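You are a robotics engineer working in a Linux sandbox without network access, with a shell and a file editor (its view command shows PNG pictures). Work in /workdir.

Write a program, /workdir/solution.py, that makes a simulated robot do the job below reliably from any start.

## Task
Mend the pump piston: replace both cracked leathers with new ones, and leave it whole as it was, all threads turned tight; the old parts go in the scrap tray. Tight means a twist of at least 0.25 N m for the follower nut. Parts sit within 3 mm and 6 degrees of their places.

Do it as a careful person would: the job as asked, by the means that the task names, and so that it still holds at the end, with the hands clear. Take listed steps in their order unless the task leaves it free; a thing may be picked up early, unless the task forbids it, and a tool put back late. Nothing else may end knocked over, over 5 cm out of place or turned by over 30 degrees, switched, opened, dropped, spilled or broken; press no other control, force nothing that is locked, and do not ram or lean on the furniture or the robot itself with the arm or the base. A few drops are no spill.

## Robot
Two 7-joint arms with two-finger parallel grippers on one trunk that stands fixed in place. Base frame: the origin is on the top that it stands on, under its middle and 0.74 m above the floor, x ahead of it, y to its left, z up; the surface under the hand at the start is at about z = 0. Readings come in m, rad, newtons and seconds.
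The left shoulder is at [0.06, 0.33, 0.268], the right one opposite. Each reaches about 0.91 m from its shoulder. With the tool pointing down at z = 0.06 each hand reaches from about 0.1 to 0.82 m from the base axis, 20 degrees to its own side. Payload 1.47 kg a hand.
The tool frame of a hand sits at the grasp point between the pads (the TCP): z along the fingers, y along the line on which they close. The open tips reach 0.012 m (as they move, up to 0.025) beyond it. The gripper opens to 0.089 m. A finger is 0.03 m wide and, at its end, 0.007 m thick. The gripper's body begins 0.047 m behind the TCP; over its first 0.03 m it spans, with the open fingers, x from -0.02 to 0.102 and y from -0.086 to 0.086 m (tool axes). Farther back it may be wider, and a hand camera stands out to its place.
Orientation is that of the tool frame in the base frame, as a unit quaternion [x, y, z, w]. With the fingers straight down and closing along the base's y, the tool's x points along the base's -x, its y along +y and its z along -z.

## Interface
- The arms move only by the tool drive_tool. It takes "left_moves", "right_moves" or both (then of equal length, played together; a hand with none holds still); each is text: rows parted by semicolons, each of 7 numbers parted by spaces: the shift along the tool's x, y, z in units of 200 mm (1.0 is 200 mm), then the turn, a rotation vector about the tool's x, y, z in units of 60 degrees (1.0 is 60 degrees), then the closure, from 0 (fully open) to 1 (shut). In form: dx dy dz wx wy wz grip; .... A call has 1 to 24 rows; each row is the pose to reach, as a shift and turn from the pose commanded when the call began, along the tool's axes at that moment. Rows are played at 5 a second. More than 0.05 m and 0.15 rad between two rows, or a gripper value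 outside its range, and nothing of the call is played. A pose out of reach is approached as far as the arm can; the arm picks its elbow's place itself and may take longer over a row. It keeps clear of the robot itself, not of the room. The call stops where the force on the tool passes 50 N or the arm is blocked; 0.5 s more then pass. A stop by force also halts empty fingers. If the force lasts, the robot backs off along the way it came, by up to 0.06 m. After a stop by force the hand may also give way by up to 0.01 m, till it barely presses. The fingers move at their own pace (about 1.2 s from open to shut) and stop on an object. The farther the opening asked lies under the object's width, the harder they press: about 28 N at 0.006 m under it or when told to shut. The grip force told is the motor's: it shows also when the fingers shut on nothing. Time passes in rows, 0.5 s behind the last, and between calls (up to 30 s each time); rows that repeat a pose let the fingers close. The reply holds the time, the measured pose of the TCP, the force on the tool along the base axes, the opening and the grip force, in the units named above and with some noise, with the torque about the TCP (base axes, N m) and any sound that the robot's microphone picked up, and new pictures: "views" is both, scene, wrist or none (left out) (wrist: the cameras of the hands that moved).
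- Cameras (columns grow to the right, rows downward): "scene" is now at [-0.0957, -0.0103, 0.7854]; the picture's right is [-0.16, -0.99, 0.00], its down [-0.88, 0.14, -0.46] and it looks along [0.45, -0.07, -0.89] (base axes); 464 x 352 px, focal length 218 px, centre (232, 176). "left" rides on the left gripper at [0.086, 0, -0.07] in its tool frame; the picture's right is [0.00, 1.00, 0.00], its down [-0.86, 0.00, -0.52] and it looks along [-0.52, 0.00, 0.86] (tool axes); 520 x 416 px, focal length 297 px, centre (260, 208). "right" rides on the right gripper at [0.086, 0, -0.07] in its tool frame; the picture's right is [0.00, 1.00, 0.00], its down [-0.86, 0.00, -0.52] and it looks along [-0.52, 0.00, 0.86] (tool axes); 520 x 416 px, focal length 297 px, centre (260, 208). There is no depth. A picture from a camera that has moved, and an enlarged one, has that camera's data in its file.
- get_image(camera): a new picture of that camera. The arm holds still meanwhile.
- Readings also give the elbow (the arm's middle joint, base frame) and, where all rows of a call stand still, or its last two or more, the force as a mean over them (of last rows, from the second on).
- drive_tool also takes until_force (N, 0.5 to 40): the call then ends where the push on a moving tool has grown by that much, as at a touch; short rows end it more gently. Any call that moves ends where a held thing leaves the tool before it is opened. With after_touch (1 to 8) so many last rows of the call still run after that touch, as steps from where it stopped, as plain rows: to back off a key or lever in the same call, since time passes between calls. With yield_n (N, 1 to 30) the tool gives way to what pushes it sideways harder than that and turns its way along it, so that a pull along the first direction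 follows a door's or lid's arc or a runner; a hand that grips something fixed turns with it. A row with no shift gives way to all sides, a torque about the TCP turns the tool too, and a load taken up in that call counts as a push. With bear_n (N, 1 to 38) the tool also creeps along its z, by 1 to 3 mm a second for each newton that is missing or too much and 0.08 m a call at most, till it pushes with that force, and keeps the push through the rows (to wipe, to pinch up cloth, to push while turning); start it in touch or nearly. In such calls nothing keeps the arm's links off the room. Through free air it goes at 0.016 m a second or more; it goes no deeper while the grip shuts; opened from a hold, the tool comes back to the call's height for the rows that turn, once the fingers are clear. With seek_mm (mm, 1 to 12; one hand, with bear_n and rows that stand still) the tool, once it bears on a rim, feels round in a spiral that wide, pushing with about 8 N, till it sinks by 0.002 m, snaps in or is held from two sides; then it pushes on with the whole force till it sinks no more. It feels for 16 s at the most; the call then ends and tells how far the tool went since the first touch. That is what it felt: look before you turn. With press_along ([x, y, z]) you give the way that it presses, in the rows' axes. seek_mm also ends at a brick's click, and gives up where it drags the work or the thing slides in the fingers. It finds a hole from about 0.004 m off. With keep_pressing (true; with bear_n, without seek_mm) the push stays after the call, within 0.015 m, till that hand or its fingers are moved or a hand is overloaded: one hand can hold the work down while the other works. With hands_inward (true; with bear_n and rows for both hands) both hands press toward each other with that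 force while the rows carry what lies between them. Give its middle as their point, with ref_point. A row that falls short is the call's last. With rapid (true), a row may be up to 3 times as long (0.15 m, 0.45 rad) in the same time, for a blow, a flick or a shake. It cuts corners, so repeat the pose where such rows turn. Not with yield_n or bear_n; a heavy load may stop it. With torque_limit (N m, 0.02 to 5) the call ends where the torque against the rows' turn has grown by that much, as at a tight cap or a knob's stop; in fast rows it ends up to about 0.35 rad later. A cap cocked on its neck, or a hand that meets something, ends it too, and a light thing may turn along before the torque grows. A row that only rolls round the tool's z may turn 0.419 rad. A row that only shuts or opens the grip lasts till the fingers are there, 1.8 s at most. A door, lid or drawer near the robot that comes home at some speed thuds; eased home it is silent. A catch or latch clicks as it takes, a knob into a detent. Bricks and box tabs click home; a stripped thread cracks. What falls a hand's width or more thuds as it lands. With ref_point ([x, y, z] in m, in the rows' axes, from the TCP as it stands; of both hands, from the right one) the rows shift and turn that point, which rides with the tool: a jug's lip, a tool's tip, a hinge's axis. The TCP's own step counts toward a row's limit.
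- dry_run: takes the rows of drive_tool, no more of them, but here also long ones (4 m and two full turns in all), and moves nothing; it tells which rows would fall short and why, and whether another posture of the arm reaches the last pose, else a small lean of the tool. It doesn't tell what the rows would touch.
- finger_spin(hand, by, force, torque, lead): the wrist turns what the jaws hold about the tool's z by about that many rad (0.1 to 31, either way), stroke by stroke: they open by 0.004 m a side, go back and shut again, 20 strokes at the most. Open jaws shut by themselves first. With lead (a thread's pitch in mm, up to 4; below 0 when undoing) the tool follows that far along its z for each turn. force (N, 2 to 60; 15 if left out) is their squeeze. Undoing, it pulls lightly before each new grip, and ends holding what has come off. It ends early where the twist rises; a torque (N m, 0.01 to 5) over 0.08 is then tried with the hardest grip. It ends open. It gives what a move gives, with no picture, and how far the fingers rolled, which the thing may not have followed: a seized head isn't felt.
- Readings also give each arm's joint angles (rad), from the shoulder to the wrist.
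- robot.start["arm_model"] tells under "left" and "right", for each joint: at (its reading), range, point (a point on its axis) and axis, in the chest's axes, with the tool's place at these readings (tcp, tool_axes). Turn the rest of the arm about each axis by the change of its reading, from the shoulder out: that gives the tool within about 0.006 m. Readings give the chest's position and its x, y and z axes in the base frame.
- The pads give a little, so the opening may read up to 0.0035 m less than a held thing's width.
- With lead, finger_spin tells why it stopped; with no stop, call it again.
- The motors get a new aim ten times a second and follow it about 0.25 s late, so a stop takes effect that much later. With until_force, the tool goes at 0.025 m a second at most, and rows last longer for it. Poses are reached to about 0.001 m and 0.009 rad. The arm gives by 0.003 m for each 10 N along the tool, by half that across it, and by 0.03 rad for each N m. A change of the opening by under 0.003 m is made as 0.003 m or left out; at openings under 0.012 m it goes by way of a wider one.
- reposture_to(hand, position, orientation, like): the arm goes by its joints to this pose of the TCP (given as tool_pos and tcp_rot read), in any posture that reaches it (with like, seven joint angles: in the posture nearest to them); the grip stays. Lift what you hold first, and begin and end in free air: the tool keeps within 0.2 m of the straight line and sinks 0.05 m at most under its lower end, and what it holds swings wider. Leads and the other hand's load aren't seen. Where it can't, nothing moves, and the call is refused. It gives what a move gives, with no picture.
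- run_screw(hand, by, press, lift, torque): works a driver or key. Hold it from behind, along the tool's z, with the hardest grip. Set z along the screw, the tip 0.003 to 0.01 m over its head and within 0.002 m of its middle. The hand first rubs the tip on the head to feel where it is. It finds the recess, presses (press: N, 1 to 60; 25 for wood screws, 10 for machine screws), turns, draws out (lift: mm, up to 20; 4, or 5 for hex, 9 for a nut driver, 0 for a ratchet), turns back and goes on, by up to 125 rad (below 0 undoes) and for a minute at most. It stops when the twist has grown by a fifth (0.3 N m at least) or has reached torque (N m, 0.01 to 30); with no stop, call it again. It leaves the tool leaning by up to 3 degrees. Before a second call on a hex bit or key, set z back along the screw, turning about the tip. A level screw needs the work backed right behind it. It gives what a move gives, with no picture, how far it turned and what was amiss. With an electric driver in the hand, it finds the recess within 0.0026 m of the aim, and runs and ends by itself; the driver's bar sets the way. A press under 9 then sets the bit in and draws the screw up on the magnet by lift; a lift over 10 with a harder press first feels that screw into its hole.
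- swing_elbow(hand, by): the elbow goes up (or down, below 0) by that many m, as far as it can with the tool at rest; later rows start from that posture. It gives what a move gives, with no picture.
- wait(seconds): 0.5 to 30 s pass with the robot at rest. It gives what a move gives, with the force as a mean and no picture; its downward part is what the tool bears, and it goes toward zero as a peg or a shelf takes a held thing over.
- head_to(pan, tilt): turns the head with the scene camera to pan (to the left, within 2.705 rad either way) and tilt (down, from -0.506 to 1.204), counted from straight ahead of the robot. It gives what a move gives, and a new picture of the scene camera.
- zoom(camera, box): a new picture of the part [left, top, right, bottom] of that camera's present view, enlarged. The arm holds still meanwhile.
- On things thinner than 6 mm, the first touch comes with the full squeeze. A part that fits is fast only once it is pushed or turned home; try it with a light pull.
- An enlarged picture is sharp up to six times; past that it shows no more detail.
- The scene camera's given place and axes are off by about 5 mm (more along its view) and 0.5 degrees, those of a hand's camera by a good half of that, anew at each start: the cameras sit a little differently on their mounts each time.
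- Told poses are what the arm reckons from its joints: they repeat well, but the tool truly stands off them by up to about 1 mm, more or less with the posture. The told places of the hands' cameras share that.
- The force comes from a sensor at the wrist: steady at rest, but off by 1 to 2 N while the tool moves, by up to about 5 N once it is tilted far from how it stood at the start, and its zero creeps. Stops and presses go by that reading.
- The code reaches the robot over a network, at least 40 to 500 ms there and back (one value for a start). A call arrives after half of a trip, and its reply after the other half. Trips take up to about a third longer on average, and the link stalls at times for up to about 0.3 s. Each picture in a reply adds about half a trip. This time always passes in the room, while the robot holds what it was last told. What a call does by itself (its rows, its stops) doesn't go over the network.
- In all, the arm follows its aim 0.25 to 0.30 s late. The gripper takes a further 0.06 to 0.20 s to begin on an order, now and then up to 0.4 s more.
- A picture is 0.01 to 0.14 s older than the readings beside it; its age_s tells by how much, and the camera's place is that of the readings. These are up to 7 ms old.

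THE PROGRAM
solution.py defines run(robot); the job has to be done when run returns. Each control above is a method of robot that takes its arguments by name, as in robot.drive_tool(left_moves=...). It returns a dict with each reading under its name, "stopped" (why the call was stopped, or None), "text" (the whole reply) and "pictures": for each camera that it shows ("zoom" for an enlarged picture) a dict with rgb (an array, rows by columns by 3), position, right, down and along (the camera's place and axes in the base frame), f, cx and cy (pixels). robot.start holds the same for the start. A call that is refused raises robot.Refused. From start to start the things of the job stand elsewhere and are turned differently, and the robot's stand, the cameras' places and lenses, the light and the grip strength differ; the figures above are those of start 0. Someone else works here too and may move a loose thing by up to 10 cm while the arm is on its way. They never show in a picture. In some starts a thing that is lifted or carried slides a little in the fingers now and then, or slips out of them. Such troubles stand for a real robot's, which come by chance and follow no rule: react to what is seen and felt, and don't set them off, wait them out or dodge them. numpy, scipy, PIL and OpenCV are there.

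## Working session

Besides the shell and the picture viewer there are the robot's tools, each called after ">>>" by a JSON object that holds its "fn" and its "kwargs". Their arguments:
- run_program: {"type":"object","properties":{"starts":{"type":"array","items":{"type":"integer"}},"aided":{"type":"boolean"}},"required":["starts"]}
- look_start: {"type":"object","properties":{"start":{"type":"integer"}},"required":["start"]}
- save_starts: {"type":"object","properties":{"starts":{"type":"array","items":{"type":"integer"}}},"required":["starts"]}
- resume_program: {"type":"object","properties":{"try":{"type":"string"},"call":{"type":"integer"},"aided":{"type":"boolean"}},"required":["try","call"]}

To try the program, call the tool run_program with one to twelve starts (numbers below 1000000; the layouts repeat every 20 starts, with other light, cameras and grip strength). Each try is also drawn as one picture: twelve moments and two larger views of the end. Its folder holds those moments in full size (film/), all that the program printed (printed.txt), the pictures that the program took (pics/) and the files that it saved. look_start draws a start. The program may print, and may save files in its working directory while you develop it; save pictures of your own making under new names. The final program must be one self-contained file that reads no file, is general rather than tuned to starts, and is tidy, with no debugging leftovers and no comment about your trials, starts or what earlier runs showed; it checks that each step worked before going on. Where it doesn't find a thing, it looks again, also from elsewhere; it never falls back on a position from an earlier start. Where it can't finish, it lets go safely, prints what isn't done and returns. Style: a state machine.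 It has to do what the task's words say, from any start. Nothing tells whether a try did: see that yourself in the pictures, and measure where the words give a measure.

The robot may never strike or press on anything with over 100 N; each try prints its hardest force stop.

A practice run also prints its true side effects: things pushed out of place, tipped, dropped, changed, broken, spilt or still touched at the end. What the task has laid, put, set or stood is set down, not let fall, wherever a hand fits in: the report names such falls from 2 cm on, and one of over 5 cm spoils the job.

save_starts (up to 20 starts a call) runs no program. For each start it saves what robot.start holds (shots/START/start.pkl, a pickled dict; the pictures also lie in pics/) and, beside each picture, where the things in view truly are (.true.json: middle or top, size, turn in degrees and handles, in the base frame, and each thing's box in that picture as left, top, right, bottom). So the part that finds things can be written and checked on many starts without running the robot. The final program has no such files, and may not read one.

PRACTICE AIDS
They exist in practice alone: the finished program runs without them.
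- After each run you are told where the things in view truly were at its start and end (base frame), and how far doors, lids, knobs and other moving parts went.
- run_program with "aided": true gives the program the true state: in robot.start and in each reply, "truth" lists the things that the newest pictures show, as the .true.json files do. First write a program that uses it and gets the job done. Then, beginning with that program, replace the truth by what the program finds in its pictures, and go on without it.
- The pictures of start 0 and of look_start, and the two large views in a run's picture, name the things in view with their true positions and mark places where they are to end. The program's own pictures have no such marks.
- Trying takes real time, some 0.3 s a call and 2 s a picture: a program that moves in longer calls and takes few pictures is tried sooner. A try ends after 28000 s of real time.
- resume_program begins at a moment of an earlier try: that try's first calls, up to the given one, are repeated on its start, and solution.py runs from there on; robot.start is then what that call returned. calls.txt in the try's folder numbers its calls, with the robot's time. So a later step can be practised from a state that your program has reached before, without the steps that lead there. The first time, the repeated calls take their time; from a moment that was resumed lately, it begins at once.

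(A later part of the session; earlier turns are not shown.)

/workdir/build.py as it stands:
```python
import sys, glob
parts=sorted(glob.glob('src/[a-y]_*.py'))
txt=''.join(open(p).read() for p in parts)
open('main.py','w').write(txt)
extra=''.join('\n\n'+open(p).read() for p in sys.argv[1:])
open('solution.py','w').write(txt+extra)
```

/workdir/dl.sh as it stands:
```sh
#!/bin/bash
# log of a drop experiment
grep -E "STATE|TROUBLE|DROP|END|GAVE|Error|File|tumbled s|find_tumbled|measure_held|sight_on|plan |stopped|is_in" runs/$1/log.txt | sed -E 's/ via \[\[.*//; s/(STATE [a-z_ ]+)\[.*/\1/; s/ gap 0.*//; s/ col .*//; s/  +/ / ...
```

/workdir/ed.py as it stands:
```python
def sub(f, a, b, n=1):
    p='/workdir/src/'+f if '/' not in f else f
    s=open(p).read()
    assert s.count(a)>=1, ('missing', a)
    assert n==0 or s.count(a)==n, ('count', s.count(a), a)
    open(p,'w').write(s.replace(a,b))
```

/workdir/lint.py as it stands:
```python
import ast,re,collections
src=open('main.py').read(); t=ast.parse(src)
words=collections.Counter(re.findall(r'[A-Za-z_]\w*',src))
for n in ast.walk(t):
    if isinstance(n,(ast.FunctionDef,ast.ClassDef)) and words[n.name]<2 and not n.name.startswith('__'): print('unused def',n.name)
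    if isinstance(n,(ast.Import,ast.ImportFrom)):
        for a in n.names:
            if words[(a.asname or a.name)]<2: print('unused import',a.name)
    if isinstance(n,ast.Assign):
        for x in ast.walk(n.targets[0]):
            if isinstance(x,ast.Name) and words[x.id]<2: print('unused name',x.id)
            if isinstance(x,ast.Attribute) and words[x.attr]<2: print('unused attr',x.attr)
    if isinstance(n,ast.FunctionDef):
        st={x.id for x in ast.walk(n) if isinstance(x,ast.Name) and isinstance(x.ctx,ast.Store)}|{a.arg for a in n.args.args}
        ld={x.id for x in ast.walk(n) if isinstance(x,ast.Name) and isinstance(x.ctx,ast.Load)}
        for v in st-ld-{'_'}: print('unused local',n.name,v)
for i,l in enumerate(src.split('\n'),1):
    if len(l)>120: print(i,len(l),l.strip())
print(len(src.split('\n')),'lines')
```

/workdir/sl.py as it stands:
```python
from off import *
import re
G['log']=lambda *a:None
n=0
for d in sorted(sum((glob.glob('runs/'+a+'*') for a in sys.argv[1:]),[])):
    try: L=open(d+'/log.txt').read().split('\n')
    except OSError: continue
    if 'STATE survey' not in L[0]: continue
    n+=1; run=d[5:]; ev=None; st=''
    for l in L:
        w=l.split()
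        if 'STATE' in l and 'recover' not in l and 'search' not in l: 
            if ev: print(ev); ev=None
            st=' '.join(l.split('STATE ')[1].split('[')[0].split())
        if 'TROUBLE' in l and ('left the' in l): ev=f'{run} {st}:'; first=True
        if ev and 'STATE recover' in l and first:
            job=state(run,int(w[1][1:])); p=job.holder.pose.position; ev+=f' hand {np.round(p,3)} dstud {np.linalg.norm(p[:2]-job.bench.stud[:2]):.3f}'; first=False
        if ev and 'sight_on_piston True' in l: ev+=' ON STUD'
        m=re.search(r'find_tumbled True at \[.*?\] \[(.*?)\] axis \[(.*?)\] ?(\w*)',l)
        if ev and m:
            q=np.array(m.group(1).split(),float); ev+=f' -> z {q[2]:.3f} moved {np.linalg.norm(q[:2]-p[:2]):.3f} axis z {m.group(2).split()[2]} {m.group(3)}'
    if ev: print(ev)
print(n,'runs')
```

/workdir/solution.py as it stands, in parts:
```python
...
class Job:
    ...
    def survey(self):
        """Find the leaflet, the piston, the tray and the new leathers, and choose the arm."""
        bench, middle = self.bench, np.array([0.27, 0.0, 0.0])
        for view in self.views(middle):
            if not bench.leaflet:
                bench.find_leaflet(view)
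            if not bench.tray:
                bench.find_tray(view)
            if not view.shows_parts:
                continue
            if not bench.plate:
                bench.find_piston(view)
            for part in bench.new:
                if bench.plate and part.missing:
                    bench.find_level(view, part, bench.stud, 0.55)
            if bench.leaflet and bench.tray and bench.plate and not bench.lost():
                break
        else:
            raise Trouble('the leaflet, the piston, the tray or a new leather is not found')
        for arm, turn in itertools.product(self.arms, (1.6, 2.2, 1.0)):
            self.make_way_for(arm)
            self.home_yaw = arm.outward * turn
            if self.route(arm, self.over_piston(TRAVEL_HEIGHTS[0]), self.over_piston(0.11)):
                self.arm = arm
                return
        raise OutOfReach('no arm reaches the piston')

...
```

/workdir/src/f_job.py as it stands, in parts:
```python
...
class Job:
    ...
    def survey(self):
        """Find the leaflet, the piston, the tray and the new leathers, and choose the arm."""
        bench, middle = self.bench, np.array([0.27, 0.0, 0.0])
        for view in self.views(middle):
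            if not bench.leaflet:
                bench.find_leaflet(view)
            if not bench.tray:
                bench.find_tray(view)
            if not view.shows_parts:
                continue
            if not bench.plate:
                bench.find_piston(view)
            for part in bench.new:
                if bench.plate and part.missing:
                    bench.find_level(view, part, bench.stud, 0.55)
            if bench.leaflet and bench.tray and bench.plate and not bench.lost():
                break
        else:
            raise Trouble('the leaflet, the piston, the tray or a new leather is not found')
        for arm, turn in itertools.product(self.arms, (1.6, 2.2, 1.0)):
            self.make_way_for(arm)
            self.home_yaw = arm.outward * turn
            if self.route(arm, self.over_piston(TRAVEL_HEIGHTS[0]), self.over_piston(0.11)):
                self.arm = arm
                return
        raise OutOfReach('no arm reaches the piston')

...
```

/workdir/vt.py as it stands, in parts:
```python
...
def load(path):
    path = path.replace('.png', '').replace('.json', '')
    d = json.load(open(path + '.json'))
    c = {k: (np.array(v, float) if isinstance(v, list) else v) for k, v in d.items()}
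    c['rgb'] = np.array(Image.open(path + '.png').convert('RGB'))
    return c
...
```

```bash
cd /workdir && ./dl.sh 055_start137 | head -30; python3 build.py dev.py; rm -rf src_v5; cp -r src src_v5
```

```text
#175 p0 STATE search lower new leather 
#182 p1 sight_on_piston False [0.1625 0.1058 0.016 ]
#183 p2 tumbled s0.48 [0.1926 0.0734 0.1622] [-0.04 -0.72 0.7 ] 
#183 p2 find_tumbled False at [0.1797 0.0895 0.147 ] 
#189 p4 tumbled s1.33 [-0.1019 0.0808 0.0114] [-0. 0. 1.] 
#189 p4 find_tumbled True at [-0.0947 0.0814 0.014 ] [-0.099 0.0815 0.008 ] axis [0. 0. 1.] 
#189 p4 STATE fetch lower new leather 
#237 p4 plan right yaw -90 lean -0.2
#242 p6 tumbled s1.24 [-0.0999 0.0808 0.0144] [-0. 0. 1.] 
#242 p6 find_tumbled True at [-0.099 0.0815 0.008 ] [-0.0999 0.0814 0.008 ] axis [0. 0. 1.] 
#246 p8 tumbled s1.23 [-0.1008 0.0806 0.0151] [-0. -0. 1.] 
#246 p8 find_tumbled True at [-0.0999 0.0814 0.008 ] [-0.1008 0.0813 0.008 ] axis [0. 0. 1.] 
#250 p9 measure_held [-0.6211 -0.0383 11.8049] tilt -11.6 base [-0.1011 0.0807 0.0563]
#250 p9 STATE lay_aside lower new leather 
#256 p9 plan right yaw -45 lean 0.0
#262 p11 measure_held [-0.5697 -0.0269 11.755 ] tilt -11.6 base [0.2373 0.3023 0.0609]
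#264 p11 drive_tool stopped in row 6 (right hand): TOUCH
#267 p12 STATE fetch lower new leather 
#271 p12 plan right yaw -90 lean 0.0
#284 p16 measure_held [-0.3844 -0.0294 10.4515] tilt 0.4 base [0.237 0.3013 0.0562]
#284 p16 STATE thread_on lower new leather 
#289 p17 measure_held [-0.09 -0.0775 6.7226] tilt 0.5 base [0.1803 0.09 0.1792]
#294 p18 measure_held [-0.091 -0.0365 6.8526] tilt 0.2 base [0.1795 0.0888 0.1041]
#297 p19 sight_on_piston True [0.1797 0.0895 0.1032]
#297 p19 STATE fetch spacer 
#298 p19 plan right yaw -90 lean 0.0
#309 p23 measure_held [-0.8514 -0.0317 4.1156] tilt -0.3 base [ 0.3153 -0.0443 0.0663]
#309 p23 STATE thread_on spacer 
#314 p24 measure_held [-0.6163 -0.0271 3.9147] tilt -0.3 base [0.1799 0.0895 0.1867]
#321 p25 measure_held [-0.5429 -0.0561 3.9311] tilt 0.0 base [0.18 0.0895 0.1314]
```

>>> {"fn": "run_program", "kwargs": {"starts": [143,144,145,146,147,148,149,150,151,152,153,154]}}

```text
start 143: the program ran to its end; ended at 677 s after 337 calls; force stops 0; side effects: none; picture: runs/056_start143/film.png
truly, at the start (base frame, m): spacer ring middle [0.276, -0.092, 0.117], turned -45.0 degrees; new leather middle [0.191, 0.091, 0.008], turned -48.0 degrees; new leather middle [0.277, 0.014, 0.008], turned 145.0 degrees; follower nut middle [0.276, -0.092, 0.143], turned -45.0 degrees; cracked leather middle [0.276, -0.092, 0.096], turned -45.0 degrees; cracked leather middle [0.276, -0.092, 0.127], turned -45.0 degrees; scrap tray top [0.46, -0.262, 0.004], turned -48.0 degrees; leaflet middle [0.501, 0.043, 0.133], turned -40.0 degrees; scrap tray middle [0.46, -0.262, 0.014], turned -48.0 degrees
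truly, at the end (base frame, m): spacer ring middle [0.276, -0.092, 0.117], turned -35.0 degrees; new leather middle [0.275, -0.092, 0.127], turned -49.0 degrees; new leather middle [0.275, -0.092, 0.096], turned 128.0 degrees; follower nut middle [0.276, -0.092, 0.143], turned -114.0 degrees; cracked leather middle [0.483, -0.286, 0.012], turned -28.0 degrees; cracked leather middle [0.434, -0.233, 0.012], turned -28.0 degrees; scrap tray top [0.46, -0.262, 0.004], turned -48.0 degrees
thread_on: stopped in row 4 (right hand): the held thing left the tool
thread_on: stopped in row 6 (right hand): the held thing left the tool
thread_on: stopped in row 7 (right hand): the held thing left the tool
The piston is mended and the nut is tight.

start 144: the program ran to its end; ended at 628 s after 248 calls; force stops 0; side effects: none; picture: runs/056_start144/film.png
truly, at the start (base frame, m): spacer ring middle [0.28, -0.11, 0.117], turned -90.0 degrees; new leather middle [0.221, 0.025, 0.008], turned 76.0 degrees; new leather middle [0.228, 0.216, 0.008], turned -147.0 degrees; follower nut middle [0.28, -0.11, 0.143], turned -90.0 degrees; cracked leather middle [0.28, -0.11, 0.096], turned -90.0 degrees; cracked leather middle [0.28, -0.11, 0.127], turned -90.0 degrees; scrap tray top [0.29, -0.36, 0.004], turned -93.0 degrees; leaflet middle [0.548, -0.047, 0.133], turned -103.0 degrees; scrap tray middle [0.29, -0.36, 0.014], turned -93.0 degrees
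truly, at the end (base frame, m): spacer ring middle [0.28, -0.11, 0.117], turned -90.0 degrees; new leather middle [0.28, -0.111, 0.127], turned 75.0 degrees; new leather middle [0.28, -0.11, 0.096], turned -148.0 degrees; follower nut middle [0.28, -0.11, 0.143], turned -128.0 degrees; cracked leather middle [0.289, -0.394, 0.012], turned -88.0 degrees; cracked leather middle [0.292, -0.32, 0.012], turned -88.0 degrees; scrap tray top [0.29, -0.36, 0.004], turned -93.0 degrees
The piston is mended and the nut is tight.

start 145: the program ran to its end; ended at 671 s after 265 calls; force stops 0; side effects: none; picture: runs/056_start145/film.png
truly, at the start (base frame, m): spacer ring middle [0.28, -0.11, 0.117], turned -90.0 degrees; new leather middle [0.196, 0.059, 0.008], turned -108.0 degrees; new leather middle [0.329, 0.059, 0.008], turned -116.0 degrees; follower nut middle [0.28, -0.11, 0.143], turned -90.0 degrees; cracked leather middle [0.28, -0.11, 0.096], turned -90.0 degrees; cracked leather middle [0.28, -0.11, 0.127], turned -90.0 degrees; scrap tray top [0.29, -0.36, 0.004], turned -93.0 degrees; scrap tray middle [0.29, -0.36, 0.014], turned -93.0 degrees; leaflet middle [0.592, -0.067, 0.133], turned -92.0 degrees
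truly, at the end (base frame, m): spacer ring middle [0.28, -0.11, 0.117], turned -90.0 degrees; new leather middle [0.281, -0.11, 0.096], turned -110.0 degrees; new leather middle [0.28, -0.11, 0.127], turned -118.0 degrees; follower nut middle [0.28, -0.11, 0.143], turned -141.0 degrees; cracked leather middle [0.289, -0.395, 0.012], turned -88.0 degrees; cracked leather middle [0.293, -0.321, 0.012], turned -88.0 degrees; scrap tray top [0.29, -0.36, 0.004], turned -93.0 degrees
The piston is mended and the nut is tight.

start 146: the program ran to its end; ended at 730 s after 279 calls; force stops 0; side effects: none; picture: runs/056_start146/film.png
truly, at the start (base frame, m): spacer ring middle [0.332, 0.149, 0.117], turned -135.0 degrees; new leather middle [0.265, 0.078, 0.008], turned -149.0 degrees; new leather middle [0.436, 0.227, 0.008], turned 92.0 degrees; follower nut middle [0.332, 0.149, 0.143], turned -135.0 degrees; cracked leather middle [0.332, 0.149, 0.096], turned -135.0 degrees; cracked leather middle [0.332, 0.149, 0.127], turned -135.0 degrees; scrap tray top [0.163, -0.035, 0.004], turned -138.0 degrees; leaflet middle [0.583, 0.033, 0.133], turned -129.0 degrees
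truly, at the end (base frame, m): spacer ring middle [0.332, 0.149, 0.117], turned -135.0 degrees; new leather middle [0.332, 0.149, 0.127], turned 74.0 degrees; new leather middle [0.332, 0.148, 0.096], turned 105.0 degrees; follower nut middle [0.332, 0.149, 0.143], turned 164.0 degrees; cracked leather middle [0.137, -0.058, 0.012], turned -179.0 degrees; cracked leather middle [0.191, -0.01, 0.012], turned -178.0 degrees; scrap tray top [0.163, -0.035, 0.004], turned -138.0 degrees
The piston is mended and the nut is tight.

start 147: the program ran to its end; ended at 572 s after 242 calls; force stops 0; side effects: none; picture: runs/056_start147/film.png
truly, at the start (base frame, m): new leather middle [0.327, 0.094, 0.008], turned 120.0 degrees; new leather middle [0.167, -0.073, 0.008], turned -7.0 degrees; follower nut middle [0.28, -0.11, 0.143], turned -90.0 degrees; cracked leather middle [0.28, -0.11, 0.096], turned -90.0 degrees; cracked leather middle [0.28, -0.11, 0.127], turned -90.0 degrees; scrap tray top [0.29, -0.36, 0.004], turned -93.0 degrees; leaflet middle [0.515, -0.208, 0.133], turned -90.0 degrees; scrap tray middle [0.29, -0.36, 0.014], turned -93.0 degrees
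truly, at the end (base frame, m): spacer ring middle [0.28, -0.109, 0.117], turned -84.0 degrees; new leather middle [0.28, -0.11, 0.127], turned 119.0 degrees; new leather middle [0.279, -0.11, 0.096], turned -15.0 degrees; follower nut middle [0.28, -0.11, 0.143], turned 54.0 degrees; cracked leather middle [0.289, -0.394, 0.012], turned -82.0 degrees; cracked leather middle [0.292, -0.322, 0.012], turned -88.0 degrees; scrap tray top [0.29, -0.36, 0.004], turned -93.0 degrees
The piston is mended and the nut is tight.

start 148: the program ran to its end; ended at 592 s after 277 calls; force stops 0; side effects: none; picture: runs/056_start148/film.png
truly, at the start (base frame, m): spacer ring middle [0.23, -0.06, 0.117], turned -90.0 degrees; new leather middle [0.322, -0.042, 0.008], turned -12.0 degrees; new leather middle [0.338, 0.138, 0.008], turned 86.0 degrees; follower nut middle [0.23, -0.06, 0.143], turned -90.0 degrees; cracked leather middle [0.23, -0.06, 0.096], turned -90.0 degrees; cracked leather middle [0.23, -0.06, 0.127], turned -90.0 degrees; scrap tray top [0.24, -0.31, 0.004], turned -93.0 degrees; leaflet middle [0.511, 0.006, 0.133], turned -85.0 degrees; scrap tray middle [0.24, -0.31, 0.014], turned -93.0 degrees
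truly, at the end (base frame, m): new leather middle [0.229, -0.06, 0.127], turned 32.0 degrees; new leather middle [0.23, -0.06, 0.096], turned 24.0 degrees; follower nut middle [0.23, -0.06, 0.143], turned 15.0 degrees; cracked leather middle [0.24, -0.346, 0.012], turned -89.0 degrees; cracked leather middle [0.243, -0.271, 0.012], turned -88.0 degrees; scrap tray top [0.24, -0.31, 0.004], turned -93.0 degrees
The piston is mended and the nut is tight.

start 149: the program ran to its end; ended at 662 s after 305 calls; force stops 0; side effects: none; picture: runs/056_start149/film.png
truly, at the start (base frame, m): new leather middle [0.317, 0.104, 0.008], turned -11.0 degrees; new leather middle [0.218, 0.19, 0.008], turned -93.0 degrees; follower nut middle [0.23, -0.06, 0.143], turned -90.0 degrees; cracked leather middle [0.23, -0.06, 0.096], turned -90.0 degrees; cracked leather middle [0.23, -0.06, 0.127], turned -90.0 degrees; scrap tray top [0.24, -0.31, 0.004], turned -93.0 degrees; leaflet middle [0.556, -0.083, 0.133], turned -84.0 degrees; scrap tray middle [0.24, -0.31, 0.014], turned -93.0 degrees
truly, at the end (base frame, m): spacer ring middle [0.23, -0.059, 0.117], turned -89.0 degrees; new leather middle [0.23, -0.059, 0.127], turned -13.0 degrees; new leather middle [0.23, -0.06, 0.096], turned -94.0 degrees; follower nut middle [0.23, -0.06, 0.143], turned -169.0 degrees; cracked leather middle [0.238, -0.344, 0.012], turned -88.0 degrees; cracked leather middle [0.242, -0.27, 0.012], turned -88.0 degrees; scrap tray top [0.24, -0.31, 0.004], turned -93.0 degrees
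The piston is mended and the nut is tight.

start 150: the program ran to its end; ended at 562 s after 274 calls; force stops 0; side effects: none; picture: runs/056_start150/film.png
truly, at the start (base frame, m): new leather middle [0.289, 0.272, 0.008], turned -67.0 degrees; new leather middle [0.342, 0.006, 0.008], turned -139.0 degrees; follower nut middle [0.23, -0.06, 0.143], turned -90.0 degrees; cracked leather middle [0.23, -0.06, 0.096], turned -90.0 degrees; cracked leather middle [0.23, -0.06, 0.127], turned -90.0 degrees; scrap tray top [0.24, -0.31, 0.004], turned -93.0 degrees; leaflet middle [0.528, -0.131, 0.133], turned -97.0 degrees; scrap tray middle [0.24, -0.31, 0.014], turned -93.0 degrees
truly, at the end (base frame, m): new leather middle [0.23, -0.059, 0.096], turned -69.0 degrees; new leather middle [0.23, -0.06, 0.127], turned -141.0 degrees; follower nut middle [0.23, -0.06, 0.143], turned 14.0 degrees; cracked leather middle [0.24, -0.345, 0.012], turned -89.0 degrees; cracked leather middle [0.244, -0.27, 0.012], turned -88.0 degrees; scrap tray top [0.24, -0.31, 0.004], turned -93.0 degrees
The piston is mended and the nut is tight.

start 151: the program ran to its end; ended at 581 s after 288 calls; force stops 0; side effects: none; picture: runs/056_start151/film.png
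truly, at the start (base frame, m): new leather middle [0.317, 0.088, 0.008], turned -166.0 degrees; new leather middle [0.171, 0.143, 0.008], turned -66.0 degrees; follower nut middle [0.23, -0.06, 0.143], turned -90.0 degrees; cracked leather middle [0.23, -0.06, 0.096], turned -90.0 degrees; cracked leather middle [0.23, -0.06, 0.127], turned -90.0 degrees; scrap tray top [0.24, -0.31, 0.004], turned -93.0 degrees; leaflet middle [0.534, -0.078, 0.133], turned -81.0 degrees; scrap tray middle [0.24, -0.31, 0.014], turned -93.0 degrees
truly, at the end (base frame, m): new leather middle [0.23, -0.06, 0.127], turned -168.0 degrees; new leather middle [0.23, -0.06, 0.096], turned -67.0 degrees; follower nut middle [0.23, -0.06, 0.143], turned 12.0 degrees; cracked leather middle [0.239, -0.342, 0.012], turned -88.0 degrees; cracked leather middle [0.242, -0.27, 0.012], turned -88.0 degrees; scrap tray top [0.24, -0.31, 0.004], turned -93.0 degrees
The piston is mended and the nut is tight.

start 152: the program ran to its end; ended at 552 s after 278 calls; force stops 0; side effects: none; picture: runs/056_start152/film.png
truly, at the start (base frame, m): spacer ring middle [0.23, -0.06, 0.117], turned -90.0 degrees; new leather middle [0.341, -0.115, 0.008], turned -136.0 degrees; new leather middle [0.186, 0.091, 0.008], turned -129.0 degrees; follower nut middle [0.23, -0.06, 0.143], turned -90.0 degrees; cracked leather middle [0.23, -0.06, 0.096], turned -90.0 degrees; cracked leather middle [0.23, -0.06, 0.127], turned -90.0 degrees; scrap tray top [0.24, -0.31, 0.004], turned -93.0 degrees; leaflet middle [0.531, -0.015, 0.133], turned -92.0 degrees; scrap tray middle [0.24, -0.31, 0.014], turned -93.0 degrees
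truly, at the end (base frame, m): spacer ring middle [0.23, -0.06, 0.117], turned -89.0 degrees; new leather middle [0.23, -0.06, 0.127], turned -152.0 degrees; new leather middle [0.23, -0.061, 0.096], turned -130.0 degrees; follower nut middle [0.23, -0.06, 0.143], turned -170.0 degrees; cracked leather middle [0.24, -0.34, 0.012], turned -89.0 degrees; cracked leather middle [0.242, -0.27, 0.012], turned -89.0 degrees; scrap tray top [0.24, -0.31, 0.004], turned -93.0 degrees
The piston is mended and the nut is tight.

start 153: the program ran to its end; ended at 667 s after 287 calls; force stops 0; side effects: none; picture: runs/056_start153/film.png
truly, at the start (base frame, m): new leather middle [0.194, 0.067, 0.008], turned 133.0 degrees; new leather middle [0.323, 0.074, 0.008], turned 3.0 degrees; follower nut middle [0.23, -0.06, 0.143], turned -90.0 degrees; cracked leather middle [0.23, -0.06, 0.096], turned -90.0 degrees; cracked leather middle [0.23, -0.06, 0.127], turned -90.0 degrees; scrap tray top [0.24, -0.31, 0.004], turned -93.0 degrees; leaflet middle [0.544, -0.174, 0.133], turned -78.0 degrees; scrap tray middle [0.24, -0.31, 0.014], turned -93.0 degrees
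truly, at the end (base frame, m): new leather middle [0.23, -0.06, 0.096], turned 132.0 degrees; new leather middle [0.23, -0.059, 0.127], turned 1.0 degrees; follower nut middle [0.23, -0.06, 0.143], turned -158.0 degrees; cracked leather middle [0.239, -0.34, 0.012], turned -88.0 degrees; cracked leather middle [0.242, -0.269, 0.012], turned -88.0 degrees; scrap tray top [0.24, -0.31, 0.004], turned -93.0 degrees
The piston is mended and the nut is tight.

start 154: the program ran to its end; ended at 596 s after 277 calls; force stops 0; side effects: none; picture: runs/056_start154/film.png
truly, at the start (base frame, m): spacer ring middle [0.28, -0.11, 0.117], turned -90.0 degrees; new leather middle [0.11, -0.002, 0.008], turned -5.0 degrees; new leather middle [0.266, 0.233, 0.008], turned 69.0 degrees; follower nut middle [0.28, -0.11, 0.143], turned -90.0 degrees; cracked leather middle [0.28, -0.11, 0.096], turned -90.0 degrees; cracked leather middle [0.28, -0.11, 0.127], turned -90.0 degrees; scrap tray top [0.29, -0.36, 0.004], turned -93.0 degrees; leaflet middle [0.554, -0.045, 0.133], turned -95.0 degrees; scrap tray middle [0.29, -0.36, 0.014], turned -93.0 degrees
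truly, at the end (base frame, m): spacer ring middle [0.28, -0.11, 0.117], turned -90.0 degrees; new leather middle [0.281, -0.11, 0.127], turned 0.0 degrees; new leather middle [0.279, -0.11, 0.096], turned 67.0 degrees; follower nut middle [0.28, -0.11, 0.143], turned -127.0 degrees; cracked leather middle [0.288, -0.392, 0.012], turned -88.0 degrees; cracked leather middle [0.292, -0.321, 0.012], turned -89.0 degrees; scrap tray top [0.29, -0.36, 0.004], turned -93.0 degrees
fetch: the upper new leather has moved
The piston is mended and the nut is tight.
```

```bash
cd /workdir; python3 an.py 056 | grep -v weak | grep -v 'drive_tool' | cut -c1-170; python3 sl.py 056; python3 mg.py 053 056 | cut -c1-150
```

```text
056_start143 spins 4 y -0.11..0.02  real 399 s
     #175 p39 thread_on spacer: held -0.9 -0.1 9.6 t-0.1
     thread_on follower nut: #222 p51 TROUBLE stopped in row 4 (right hand): the held thing left the tool ['thread_on', 'travel', 'follow', 'move']
     thread_on follower nut: #254 p60 TROUBLE stopped in row 6 (right hand): the held thing left the tool ['thread_on', 'travel', 'follow', 'move']
     thread_on follower nut: #278 p67 TROUBLE stopped in row 7 (right hand): the held thing left the tool ['thread_on', 'travel', 'follow', 'move']
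056_start144 spins 4 y -0.01..0.13  real 352 s
056_start145 spins 5 y -0.25..-0.06  real 375 s
056_start146 spins 5 y 0.12..0.22  real 400 s
056_start147 spins 4 y 0.10..0.23  real 337 s
     #171 p38 thread_on spacer: held 0.1 0.2 2.2 t-2.9
056_start148 spins 4 y -0.05..0.16  real 350 s
056_start149 spins 5 y 0.12..0.19  real 392 s
056_start150 spins 4 y -0.22..-0.09  real 333 s
056_start151 spins 4 y -0.14..0.04  real 332 s
056_start152 spins 4 y 0.01..0.12  real 326 s
056_start153 spins 5 y -0.24..-0.08  real 370 s
056_start154 spins 4 y -0.24..0.11  real 335 s
     fetch upper new leather: #196 p42 TROUBLE the upper new leather has moved ['fetch']
056_start143 thread_on follower nut: hand [ 0.241 -0.058  0.22 ] dstud 0.048 -> z 0.009 moved 0.056 axis z 1. 
056_start143 thread_on follower nut: hand [ 0.201 -0.018  0.2  ] dstud 0.105 -> z 0.008 moved 0.076 axis z 1. 
056_start143 thread_on follower nut: hand [ 0.164 -0.085  0.22 ] dstud 0.112 -> z 0.008 moved 0.001 axis z 1. 
12 runs
calibrate                                  n  96 med 0.93 | 0.87 053_137 p6; 0.87 053_137 p7; 0.87 053_142 p4
find_level fetch folnut                    n  72 med 0.88 | 0.11 053_130 p59; 0.82 053_138 p47; 0.82 053_142 p57
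find_level fetch new leather               n 170 med 0.87 | 0.08 053_141 p29 F; 0.09 056_154 p42; 0.12 053_135 p45
find_level fetch spacer                    n  69 med 0.73 | 0.58 053_128 p33; 0.59 053_128 p32; 0.65 053_130 p36
find_level lay_aside folnut                n  24 med 0.86 | 0.79 053_137 p13; 0.82 053_123 p12; 0.82 053_142 p12
find_level lay_aside new leather           n   1 med 0.82 | 0.82 053_135 p52
find_level lay_aside spacer                n  24 med 0.73 | 0.59 056_154 p21; 0.61 053_137 p22; 0.64 053_128 p20
in tray(1-)                                n  94 med 0.84 | 0.78 056_148 p56; 0.79 053_135 p69; 0.79 053_139 p64
measure_held fetch folnut                  n  26 med 0.88 | 0.81 053_139 p58; 0.81 056_154 p53; 0.84 056_150 p50
measure_held fetch new leather             n  50 med 0.84 | 0.74 053_136 p50; 0.75 053_123 p29; 0.75 053_136 p29
measure_held fetch spacer                  n  24 med 0.70 | 0.58 056_146 p42; 0.6 056_154 p36; 0.62 053_135 p38
measure_held lay_aside folnut              n  24 med 0.87 | 0.77 053_141 p11; 0.79 053_142 p11; 0.85 056_154 p11
measure_held lay_aside new leather         n   1 med 0.82 | 0.82 053_135 p51
measure_held lay_aside spacer              n  24 med 0.70 | 0.58 056_146 p26; 0.61 053_135 p21; 0.62 053_130 p21
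measure_held pull_off                      n  72 med 0.72 | 0.58 053_137 p23; 0.61 053_142 p22; 0.62 053_141 p22
measure_held scrap cracked leather         n  48 med 0.69 | 0.6 053_137 p17; 0.6 053_137 p25; 0.6 056_154 p16
measure_held thread_on folnut              n  46 med 0.85 | 0.74 053_139 p59; 0.81 053_123 p51; 0.81 053_135 p64
measure_held thread_on new leather         n  92 med 0.76 | 0.63 053_123 p31; 0.66 053_123 p45; 0.66 053_142 p32
measure_held thread_on spacer              n  46 med 0.70 | 0.59 056_146 p43; 0.61 053_123 p38; 0.61 053_134 p39
measure_held unscrew                       n  24 med 0.86 | 0.72 053_142 p9; 0.73 053_141 p9; 0.76 053_134 p9
sight_on_piston search                     n   1 med 0.78 | 0.78 053_136 p17
sight_on_piston search folnut              n   1 med 0.17 | 0.17 056_143 p52 F
sight_on_piston search new leather         n   8 med 0.34 | 0.28 053_137 p81 F; 0.29 053_137 p114 F; 0.29 053_137 p47 F
sight_on_piston thread_on new leather      n  46 med 0.73 | 0.65 056_146 p38; 0.69 053_136 p53; 0.7 053_130 p34
sight_on_piston thread_on spacer           n  23 med 0.76 | 0.7 053_141 p46; 0.72 053_123 p39; 0.72 053_135 p41
sight_on_piston tighten                    n  46 med 0.83 | 0.77 053_135 p66; 0.78 056_150 p54; 0.78 056_151 p54
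sight_on_piston unscrew                    n  32 med 0.84 | 0.78 056_147 p8; 0.8 056_154 p8; 0.81 053_135 p9
tray inspect                               n  23 med 0.58 | 0.49 056_143 p81; 0.51 053_128 p55; 0.51 056_149 p57
tray scrap                                 n  67 med 0.72 | 0.63 056_148 p23; 0.66 053_130 p15; 0.67 053_128 p14
tray survey                                n  24 med 0.87 | 0.71 056_143 p1; 0.71 056_148 p1; 0.72 053_141 p1
```

```bash
cd /workdir && python3 build.py dev.py && sed -i 's/itertools.product(self.arms, (1.6, 2.2, 1.0))/itertools.product(self.arms[::-1], (1.6, 2.2, 1.0))/' solution.py && grep -c 'self.arms\[::-1\]' solution.py; python3 - <<'EOF'
import json,glob
for s in range(20):
    d={}
    for f in sorted(glob.glob(f'/workdir/shots/{s}/pics/*.true.json')):
        for t in json.load(open(f))['things']:
            if 'centre' in t: d.setdefault(t['name'],set()).add((*t['centre'][:2],t['yaw']))
    print(s,[ (k[:6],sorted(v)) for k,v in d.items() if k in('follower nut','scrap tray','leaflet')])
EOF
```

```text
1
0 [('follow', [(0.276, -0.092, -45.0)]), ('leafle', [(0.501, 0.016, -47.0)]), ('scrap ', [(0.46, -0.262, -48.0)])]
1 [('follow', [(0.28, -0.11, -90.0)]), ('leafle', [(0.532, -0.033, -99.0)]), ('scrap ', [(0.29, -0.36, -93.0)])]
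2 [('follow', [(0.28, -0.11, -90.0)]), ('leafle', [(0.523, 0.014, -87.0)]), ('scrap ', [(0.29, -0.36, -93.0)])]
3 [('follow', [(0.276, -0.092, -45.0)]), ('leafle', [(0.501, 0.043, -40.0)]), ('scrap ', [(0.46, -0.262, -48.0)])]
4 [('follow', [(0.28, -0.11, -90.0)]), ('leafle', [(0.548, -0.047, -103.0)]), ('scrap ', [(0.29, -0.36, -93.0)])]
5 [('follow', [(0.28, -0.11, -90.0)]), ('leafle', [(0.592, -0.067, -92.0)]), ('scrap ', [(0.29, -0.36, -93.0)])]
6 [('follow', [(0.332, 0.149, -135.0)]), ('leafle', [(0.583, 0.033, -129.0)])]
7 [('follow', [(0.28, -0.11, -90.0)]), ('leafle', [(0.515, -0.208, -90.0)]), ('scrap ', [(0.29, -0.36, -93.0)])]
8 [('follow', [(0.23, -0.06, -90.0)]), ('leafle', [(0.511, 0.006, -85.0)]), ('scrap ', [(0.24, -0.31, -93.0)])]
9 [('follow', [(0.23, -0.06, -90.0)]), ('leafle', [(0.556, -0.083, -84.0)]), ('scrap ', [(0.24, -0.31, -93.0)])]
10 [('follow', [(0.23, -0.06, -90.0)]), ('leafle', [(0.528, -0.131, -97.0)]), ('scrap ', [(0.24, -0.31, -93.0)])]
11 [('follow', [(0.23, -0.06, -90.0)]), ('leafle', [(0.534, -0.078, -81.0)]), ('scrap ', [(0.24, -0.31, -93.0)])]
12 [('follow', [(0.23, -0.06, -90.0)]), ('leafle', [(0.531, -0.015, -92.0)]), ('scrap ', [(0.24, -0.31, -93.0)])]
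13 [('follow', [(0.23, -0.06, -90.0)]), ('leafle', [(0.544, -0.174, -78.0)])]
14 [('follow', [(0.28, -0.11, -90.0)]), ('leafle', [(0.554, -0.045, -95.0)]), ('scrap ', [(0.29, -0.36, -93.0)])]
15 [('follow', [(0.23, -0.06, -90.0)]), ('leafle', [(0.491, -0.163, -109.0)]), ('scrap ', [(0.24, -0.31, -93.0)])]
16 [('follow', [(0.23, -0.06, -90.0)]), ('leafle', [(0.519, -0.011, -87.0)]), ('scrap ', [(0.24, -0.31, -93.0)])]
17 [('follow', [(0.18, 0.09, -90.0)]), ('leafle', [(0.506, -0.041, -85.0)])]
18 [('follow', [(0.28, -0.21, -90.0)]), ('leafle', [(0.472, -0.266, -89.0)]), ('scrap ', [(0.29, -0.46, -93.0)])]
19 [('follow', [(0.28, -0.11, -90.0)]), ('leafle', [(0.54, -0.019, -87.0)]), ('scrap ', [(0.29, -0.36, -93.0)])]
```

>>> {"fn": "run_program", "kwargs": {"starts": [166,177,160,168,161,178]}}

```text
start 166: the program ran to its end; ended at 582 s after 261 calls; force stops 0; side effects: none; picture: runs/057_start166/film.png
truly, at the start (base frame, m): spacer ring middle [0.332, 0.149, 0.117], turned -135.0 degrees; new leather middle [0.265, 0.078, 0.008], turned -149.0 degrees; new leather middle [0.436, 0.227, 0.008], turned 92.0 degrees; follower nut middle [0.332, 0.149, 0.143], turned -135.0 degrees; cracked leather middle [0.332, 0.149, 0.096], turned -135.0 degrees; cracked leather middle [0.332, 0.149, 0.127], turned -135.0 degrees; scrap tray top [0.163, -0.035, 0.004], turned -138.0 degrees; leaflet middle [0.583, 0.033, 0.133], turned -129.0 degrees
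truly, at the end (base frame, m): spacer ring middle [0.333, 0.148, 0.117], turned -135.0 degrees; new leather middle [0.332, 0.148, 0.127], turned -102.0 degrees; new leather middle [0.332, 0.148, 0.096], turned 109.0 degrees; follower nut middle [0.332, 0.149, 0.143], turned -73.0 degrees; cracked leather middle [0.136, -0.061, 0.012], turned 178.0 degrees; cracked leather middle [0.19, -0.015, 0.012], turned 178.0 degrees; scrap tray top [0.163, -0.035, 0.004], turned -138.0 degrees
The piston is mended and the nut is tight.

start 177: the program ran to its end; ended at 641 s after 357 calls; force stops 0; side effects: none; picture: runs/057_start177/film.png
truly, at the start (base frame, m): new leather middle [0.072, 0.189, 0.008], turned 151.0 degrees; new leather middle [0.27, 0.202, 0.008], turned 142.0 degrees; follower nut middle [0.18, 0.09, 0.143], turned -90.0 degrees; cracked leather middle [0.18, 0.09, 0.096], turned -90.0 degrees; cracked leather middle [0.18, 0.09, 0.127], turned -90.0 degrees; scrap tray top [0.19, -0.16, 0.004], turned -93.0 degrees; leaflet middle [0.506, -0.041, 0.133], turned -85.0 degrees; pail handle middle [0.34, 0.725, 0.027], turned -90.0 degrees; narrow hoop middle [0.185, 0.725, 0.007], turned -90.0 degrees
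truly, at the end (base frame, m): new leather middle [0.18, 0.09, 0.096], turned -34.0 degrees; new leather middle [0.18, 0.09, 0.127], turned 144.0 degrees; follower nut middle [0.18, 0.09, 0.143], turned -50.0 degrees; cracked leather middle [0.188, -0.199, 0.012], turned -92.0 degrees; cracked leather middle [0.192, -0.127, 0.012], turned -92.0 degrees; scrap tray top [0.19, -0.16, 0.004], turned -93.0 degrees
The piston is mended and the nut is tight.

start 160: the program ran to its end; ended at 641 s after 272 calls; force stops 0; side effects: none; picture: runs/057_start160/film.png
truly, at the start (base frame, m): spacer ring middle [0.276, -0.092, 0.117], turned -45.0 degrees; new leather middle [0.211, 0.091, 0.008], turned -125.0 degrees; new leather middle [0.143, 0.022, 0.008], turned 151.0 degrees; follower nut middle [0.276, -0.092, 0.143], turned -45.0 degrees; cracked leather middle [0.276, -0.092, 0.096], turned -45.0 degrees; cracked leather middle [0.276, -0.092, 0.127], turned -45.0 degrees; scrap tray top [0.46, -0.262, 0.004], turned -48.0 degrees; leaflet middle [0.501, 0.016, 0.133], turned -47.0 degrees; scrap tray middle [0.46, -0.262, 0.014], turned -48.0 degrees
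truly, at the end (base frame, m): spacer ring middle [0.276, -0.092, 0.117], turned -45.0 degrees; new leather middle [0.276, -0.092, 0.127], turned -108.0 degrees; new leather middle [0.276, -0.091, 0.096], turned 152.0 degrees; follower nut middle [0.276, -0.092, 0.143], turned -63.0 degrees; cracked leather middle [0.484, -0.289, 0.012], turned -2.0 degrees; cracked leather middle [0.436, -0.236, 0.012], turned -31.0 degrees; scrap tray top [0.46, -0.262, 0.004], turned -48.0 degrees
The piston is mended and the nut is tight.

start 168: the program ran to its end; ended at 622 s after 295 calls; force stops 0; side effects: none; picture: runs/057_start168/film.png
truly, at the start (base frame, m): new leather middle [0.322, -0.042, 0.008], turned -12.0 degrees; new leather middle [0.338, 0.138, 0.008], turned 86.0 degrees; follower nut middle [0.23, -0.06, 0.143], turned -90.0 degrees; cracked leather middle [0.23, -0.06, 0.096], turned -90.0 degrees; cracked leather middle [0.23, -0.06, 0.127], turned -90.0 degrees; scrap tray top [0.24, -0.31, 0.004], turned -93.0 degrees; scrap tray middle [0.24, -0.31, 0.014], turned -93.0 degrees; leaflet middle [0.511, 0.006, 0.133], turned -85.0 degrees
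truly, at the end (base frame, m): spacer ring middle [0.23, -0.06, 0.117], turned -94.0 degrees; new leather middle [0.23, -0.06, 0.127], turned -145.0 degrees; new leather middle [0.23, -0.061, 0.096], turned 92.0 degrees; follower nut middle [0.23, -0.06, 0.143], turned -122.0 degrees; cracked leather middle [0.238, -0.349, 0.012], turned -92.0 degrees; cracked leather middle [0.241, -0.275, 0.012], turned -91.0 degrees; scrap tray top [0.24, -0.31, 0.004], turned -93.0 degrees
lay_aside: stopped in row 6 (left hand): the held thing left the tool
fetch: the lower new leather has moved
The piston is mended and the nut is tight.

start 161: the program ran to its end; ended at 350 s after 487 calls; force stops 0; side effects: none; picture: runs/057_start161/film.png
truly, at the start (base frame, m): spacer ring middle [0.28, -0.11, 0.117], turned -90.0 degrees; new leather middle [0.317, 0.162, 0.008], turned 152.0 degrees; new leather middle [0.336, -0.004, 0.008], turned 84.0 degrees; follower nut middle [0.28, -0.11, 0.143], turned -90.0 degrees; cracked leather middle [0.28, -0.11, 0.096], turned -90.0 degrees; cracked leather middle [0.28, -0.11, 0.127], turned -90.0 degrees; scrap tray top [0.29, -0.36, 0.004], turned -93.0 degrees; leaflet middle [0.532, -0.033, 0.133], turned -99.0 degrees; scrap tray middle [0.29, -0.36, 0.014], turned -93.0 degrees
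truly, at the end (base frame, m): spacer ring middle [0.239, 0.044, 0.014], turned -92.0 degrees; new leather middle [0.317, 0.162, 0.008], turned 152.0 degrees; new leather middle [0.336, -0.004, 0.008], turned 84.0 degrees; follower nut middle [0.155, -0.144, 0.008], turned -92.0 degrees; cracked leather middle [0.281, -0.11, 0.096], turned -90.0 degrees; cracked leather middle [0.287, -0.324, 0.012], turned -91.0 degrees; scrap tray top [0.29, -0.36, 0.004], turned -93.0 degrees
scrap: the tray is out of reach
scrap: the tray is out of reach
scrap: the tray is out of reach
scrap: the tray is out of reach
scrap: the tray is out of reach
scrap: the tray is out of reach
scrap: the tray is out of reach
scrap: the tray is out of reach
Not done: the lower cracked leather is not in the scrap tray; the lower new leather is not on the piston; the spacer is not on the piston; the upper new leather is not on the piston; the follower nut is not on the piston; the nut is not turned tight.

start 178: the program ran to its end; ended at 443 s after 401 calls; force stops 0; side effects: none; picture: runs/057_start178/film.png
truly, at the start (base frame, m): spacer ring middle [0.28, -0.21, 0.117], turned -90.0 degrees; new leather middle [0.107, 0.033, 0.008], turned -26.0 degrees; new leather middle [0.312, 0.0, 0.008], turned -159.0 degrees; follower nut middle [0.28, -0.21, 0.143], turned -90.0 degrees; cracked leather middle [0.28, -0.21, 0.096], turned -90.0 degrees; cracked leather middle [0.28, -0.21, 0.127], turned -90.0 degrees; scrap tray top [0.29, -0.46, 0.004], turned -93.0 degrees; leaflet middle [0.472, -0.266, 0.133], turned -89.0 degrees; scrap tray middle [0.29, -0.46, 0.014], turned -93.0 degrees
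truly, at the end (base frame, m): spacer ring middle [0.28, -0.21, 0.118], turned -90.0 degrees; new leather middle [0.107, 0.033, 0.008], turned -26.0 degrees; new leather middle [0.312, 0.0, 0.008], turned -159.0 degrees; follower nut middle [0.2, -0.072, 0.008], turned -75.0 degrees; cracked leather middle [0.28, -0.21, 0.096], turned -90.0 degrees; cracked leather middle [0.28, -0.21, 0.127], turned -90.0 degrees; scrap tray top [0.29, -0.46, 0.004], turned -93.0 degrees
scrap: the tray is out of reach
scrap: the tray is out of reach
scrap: the tray is out of reach
scrap: the tray is out of reach
scrap: the tray is out of reach
scrap: the tray is out of reach
scrap: the tray is out of reach
scrap: the tray is out of reach
Not done: the lower cracked leather is not in the scrap tray; the upper cracked leather is not in the scrap tray; the lower new leather is not on the piston; the upper new leather is not on the piston; the follower nut is not on the piston; the nut is not turned tight.
```

```bash
cd /workdir && cat > e1.py <<'EOF'
from ed import sub
sub('f_job.py', '''        for arm, turn in itertools.product(self.arms, (1.6, 2.2, 1.0)):
''', '''        to_the_left = (bench.stud[1] + bench.tray.y) / 2 > 0.1
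        for arm, turn in itertools.product(self.arms[::-1] if to_the_left else self.arms, (1.6, 2.2, 1.0)):
''')
EOF
python3 e1.py; python3 build.py dev.py; python3 lint.py; python3 an.py 057 | grep -v weak | grep -v 'drive_tool' | grep -v 'out of reach' | cut -c1-170
```

```text
1695 lines
057_start160 spins 4 y -0.01..0.14  real 368 s
057_start161 spins 2 y -0.17..0.02  real 381 s
057_start166 spins 4 y 0.01..0.18  real 344 s
057_start168 spins 4 y -0.09..0.04  real 349 s
     lay_aside follower nut: #54 p10 TROUBLE stopped in row 6 (left hand): the held thing left the tool ['lay_aside', 'set_down', 'follow', 'move']
     fetch lower new leather: #169 p28 TROUBLE the lower new leather has moved ['fetch']
057_start177 spins 4 y -0.14..0.18  real 413 s
     #209 p30 fetch lower new leather: held -4.2 0.2 13.3 t0.6
     #216 p32 lay_aside lower new leather: held -4.2 0.2 13.3 t0.6
057_start178 spins 3 y -0.02..-0.00  real 346 s
```

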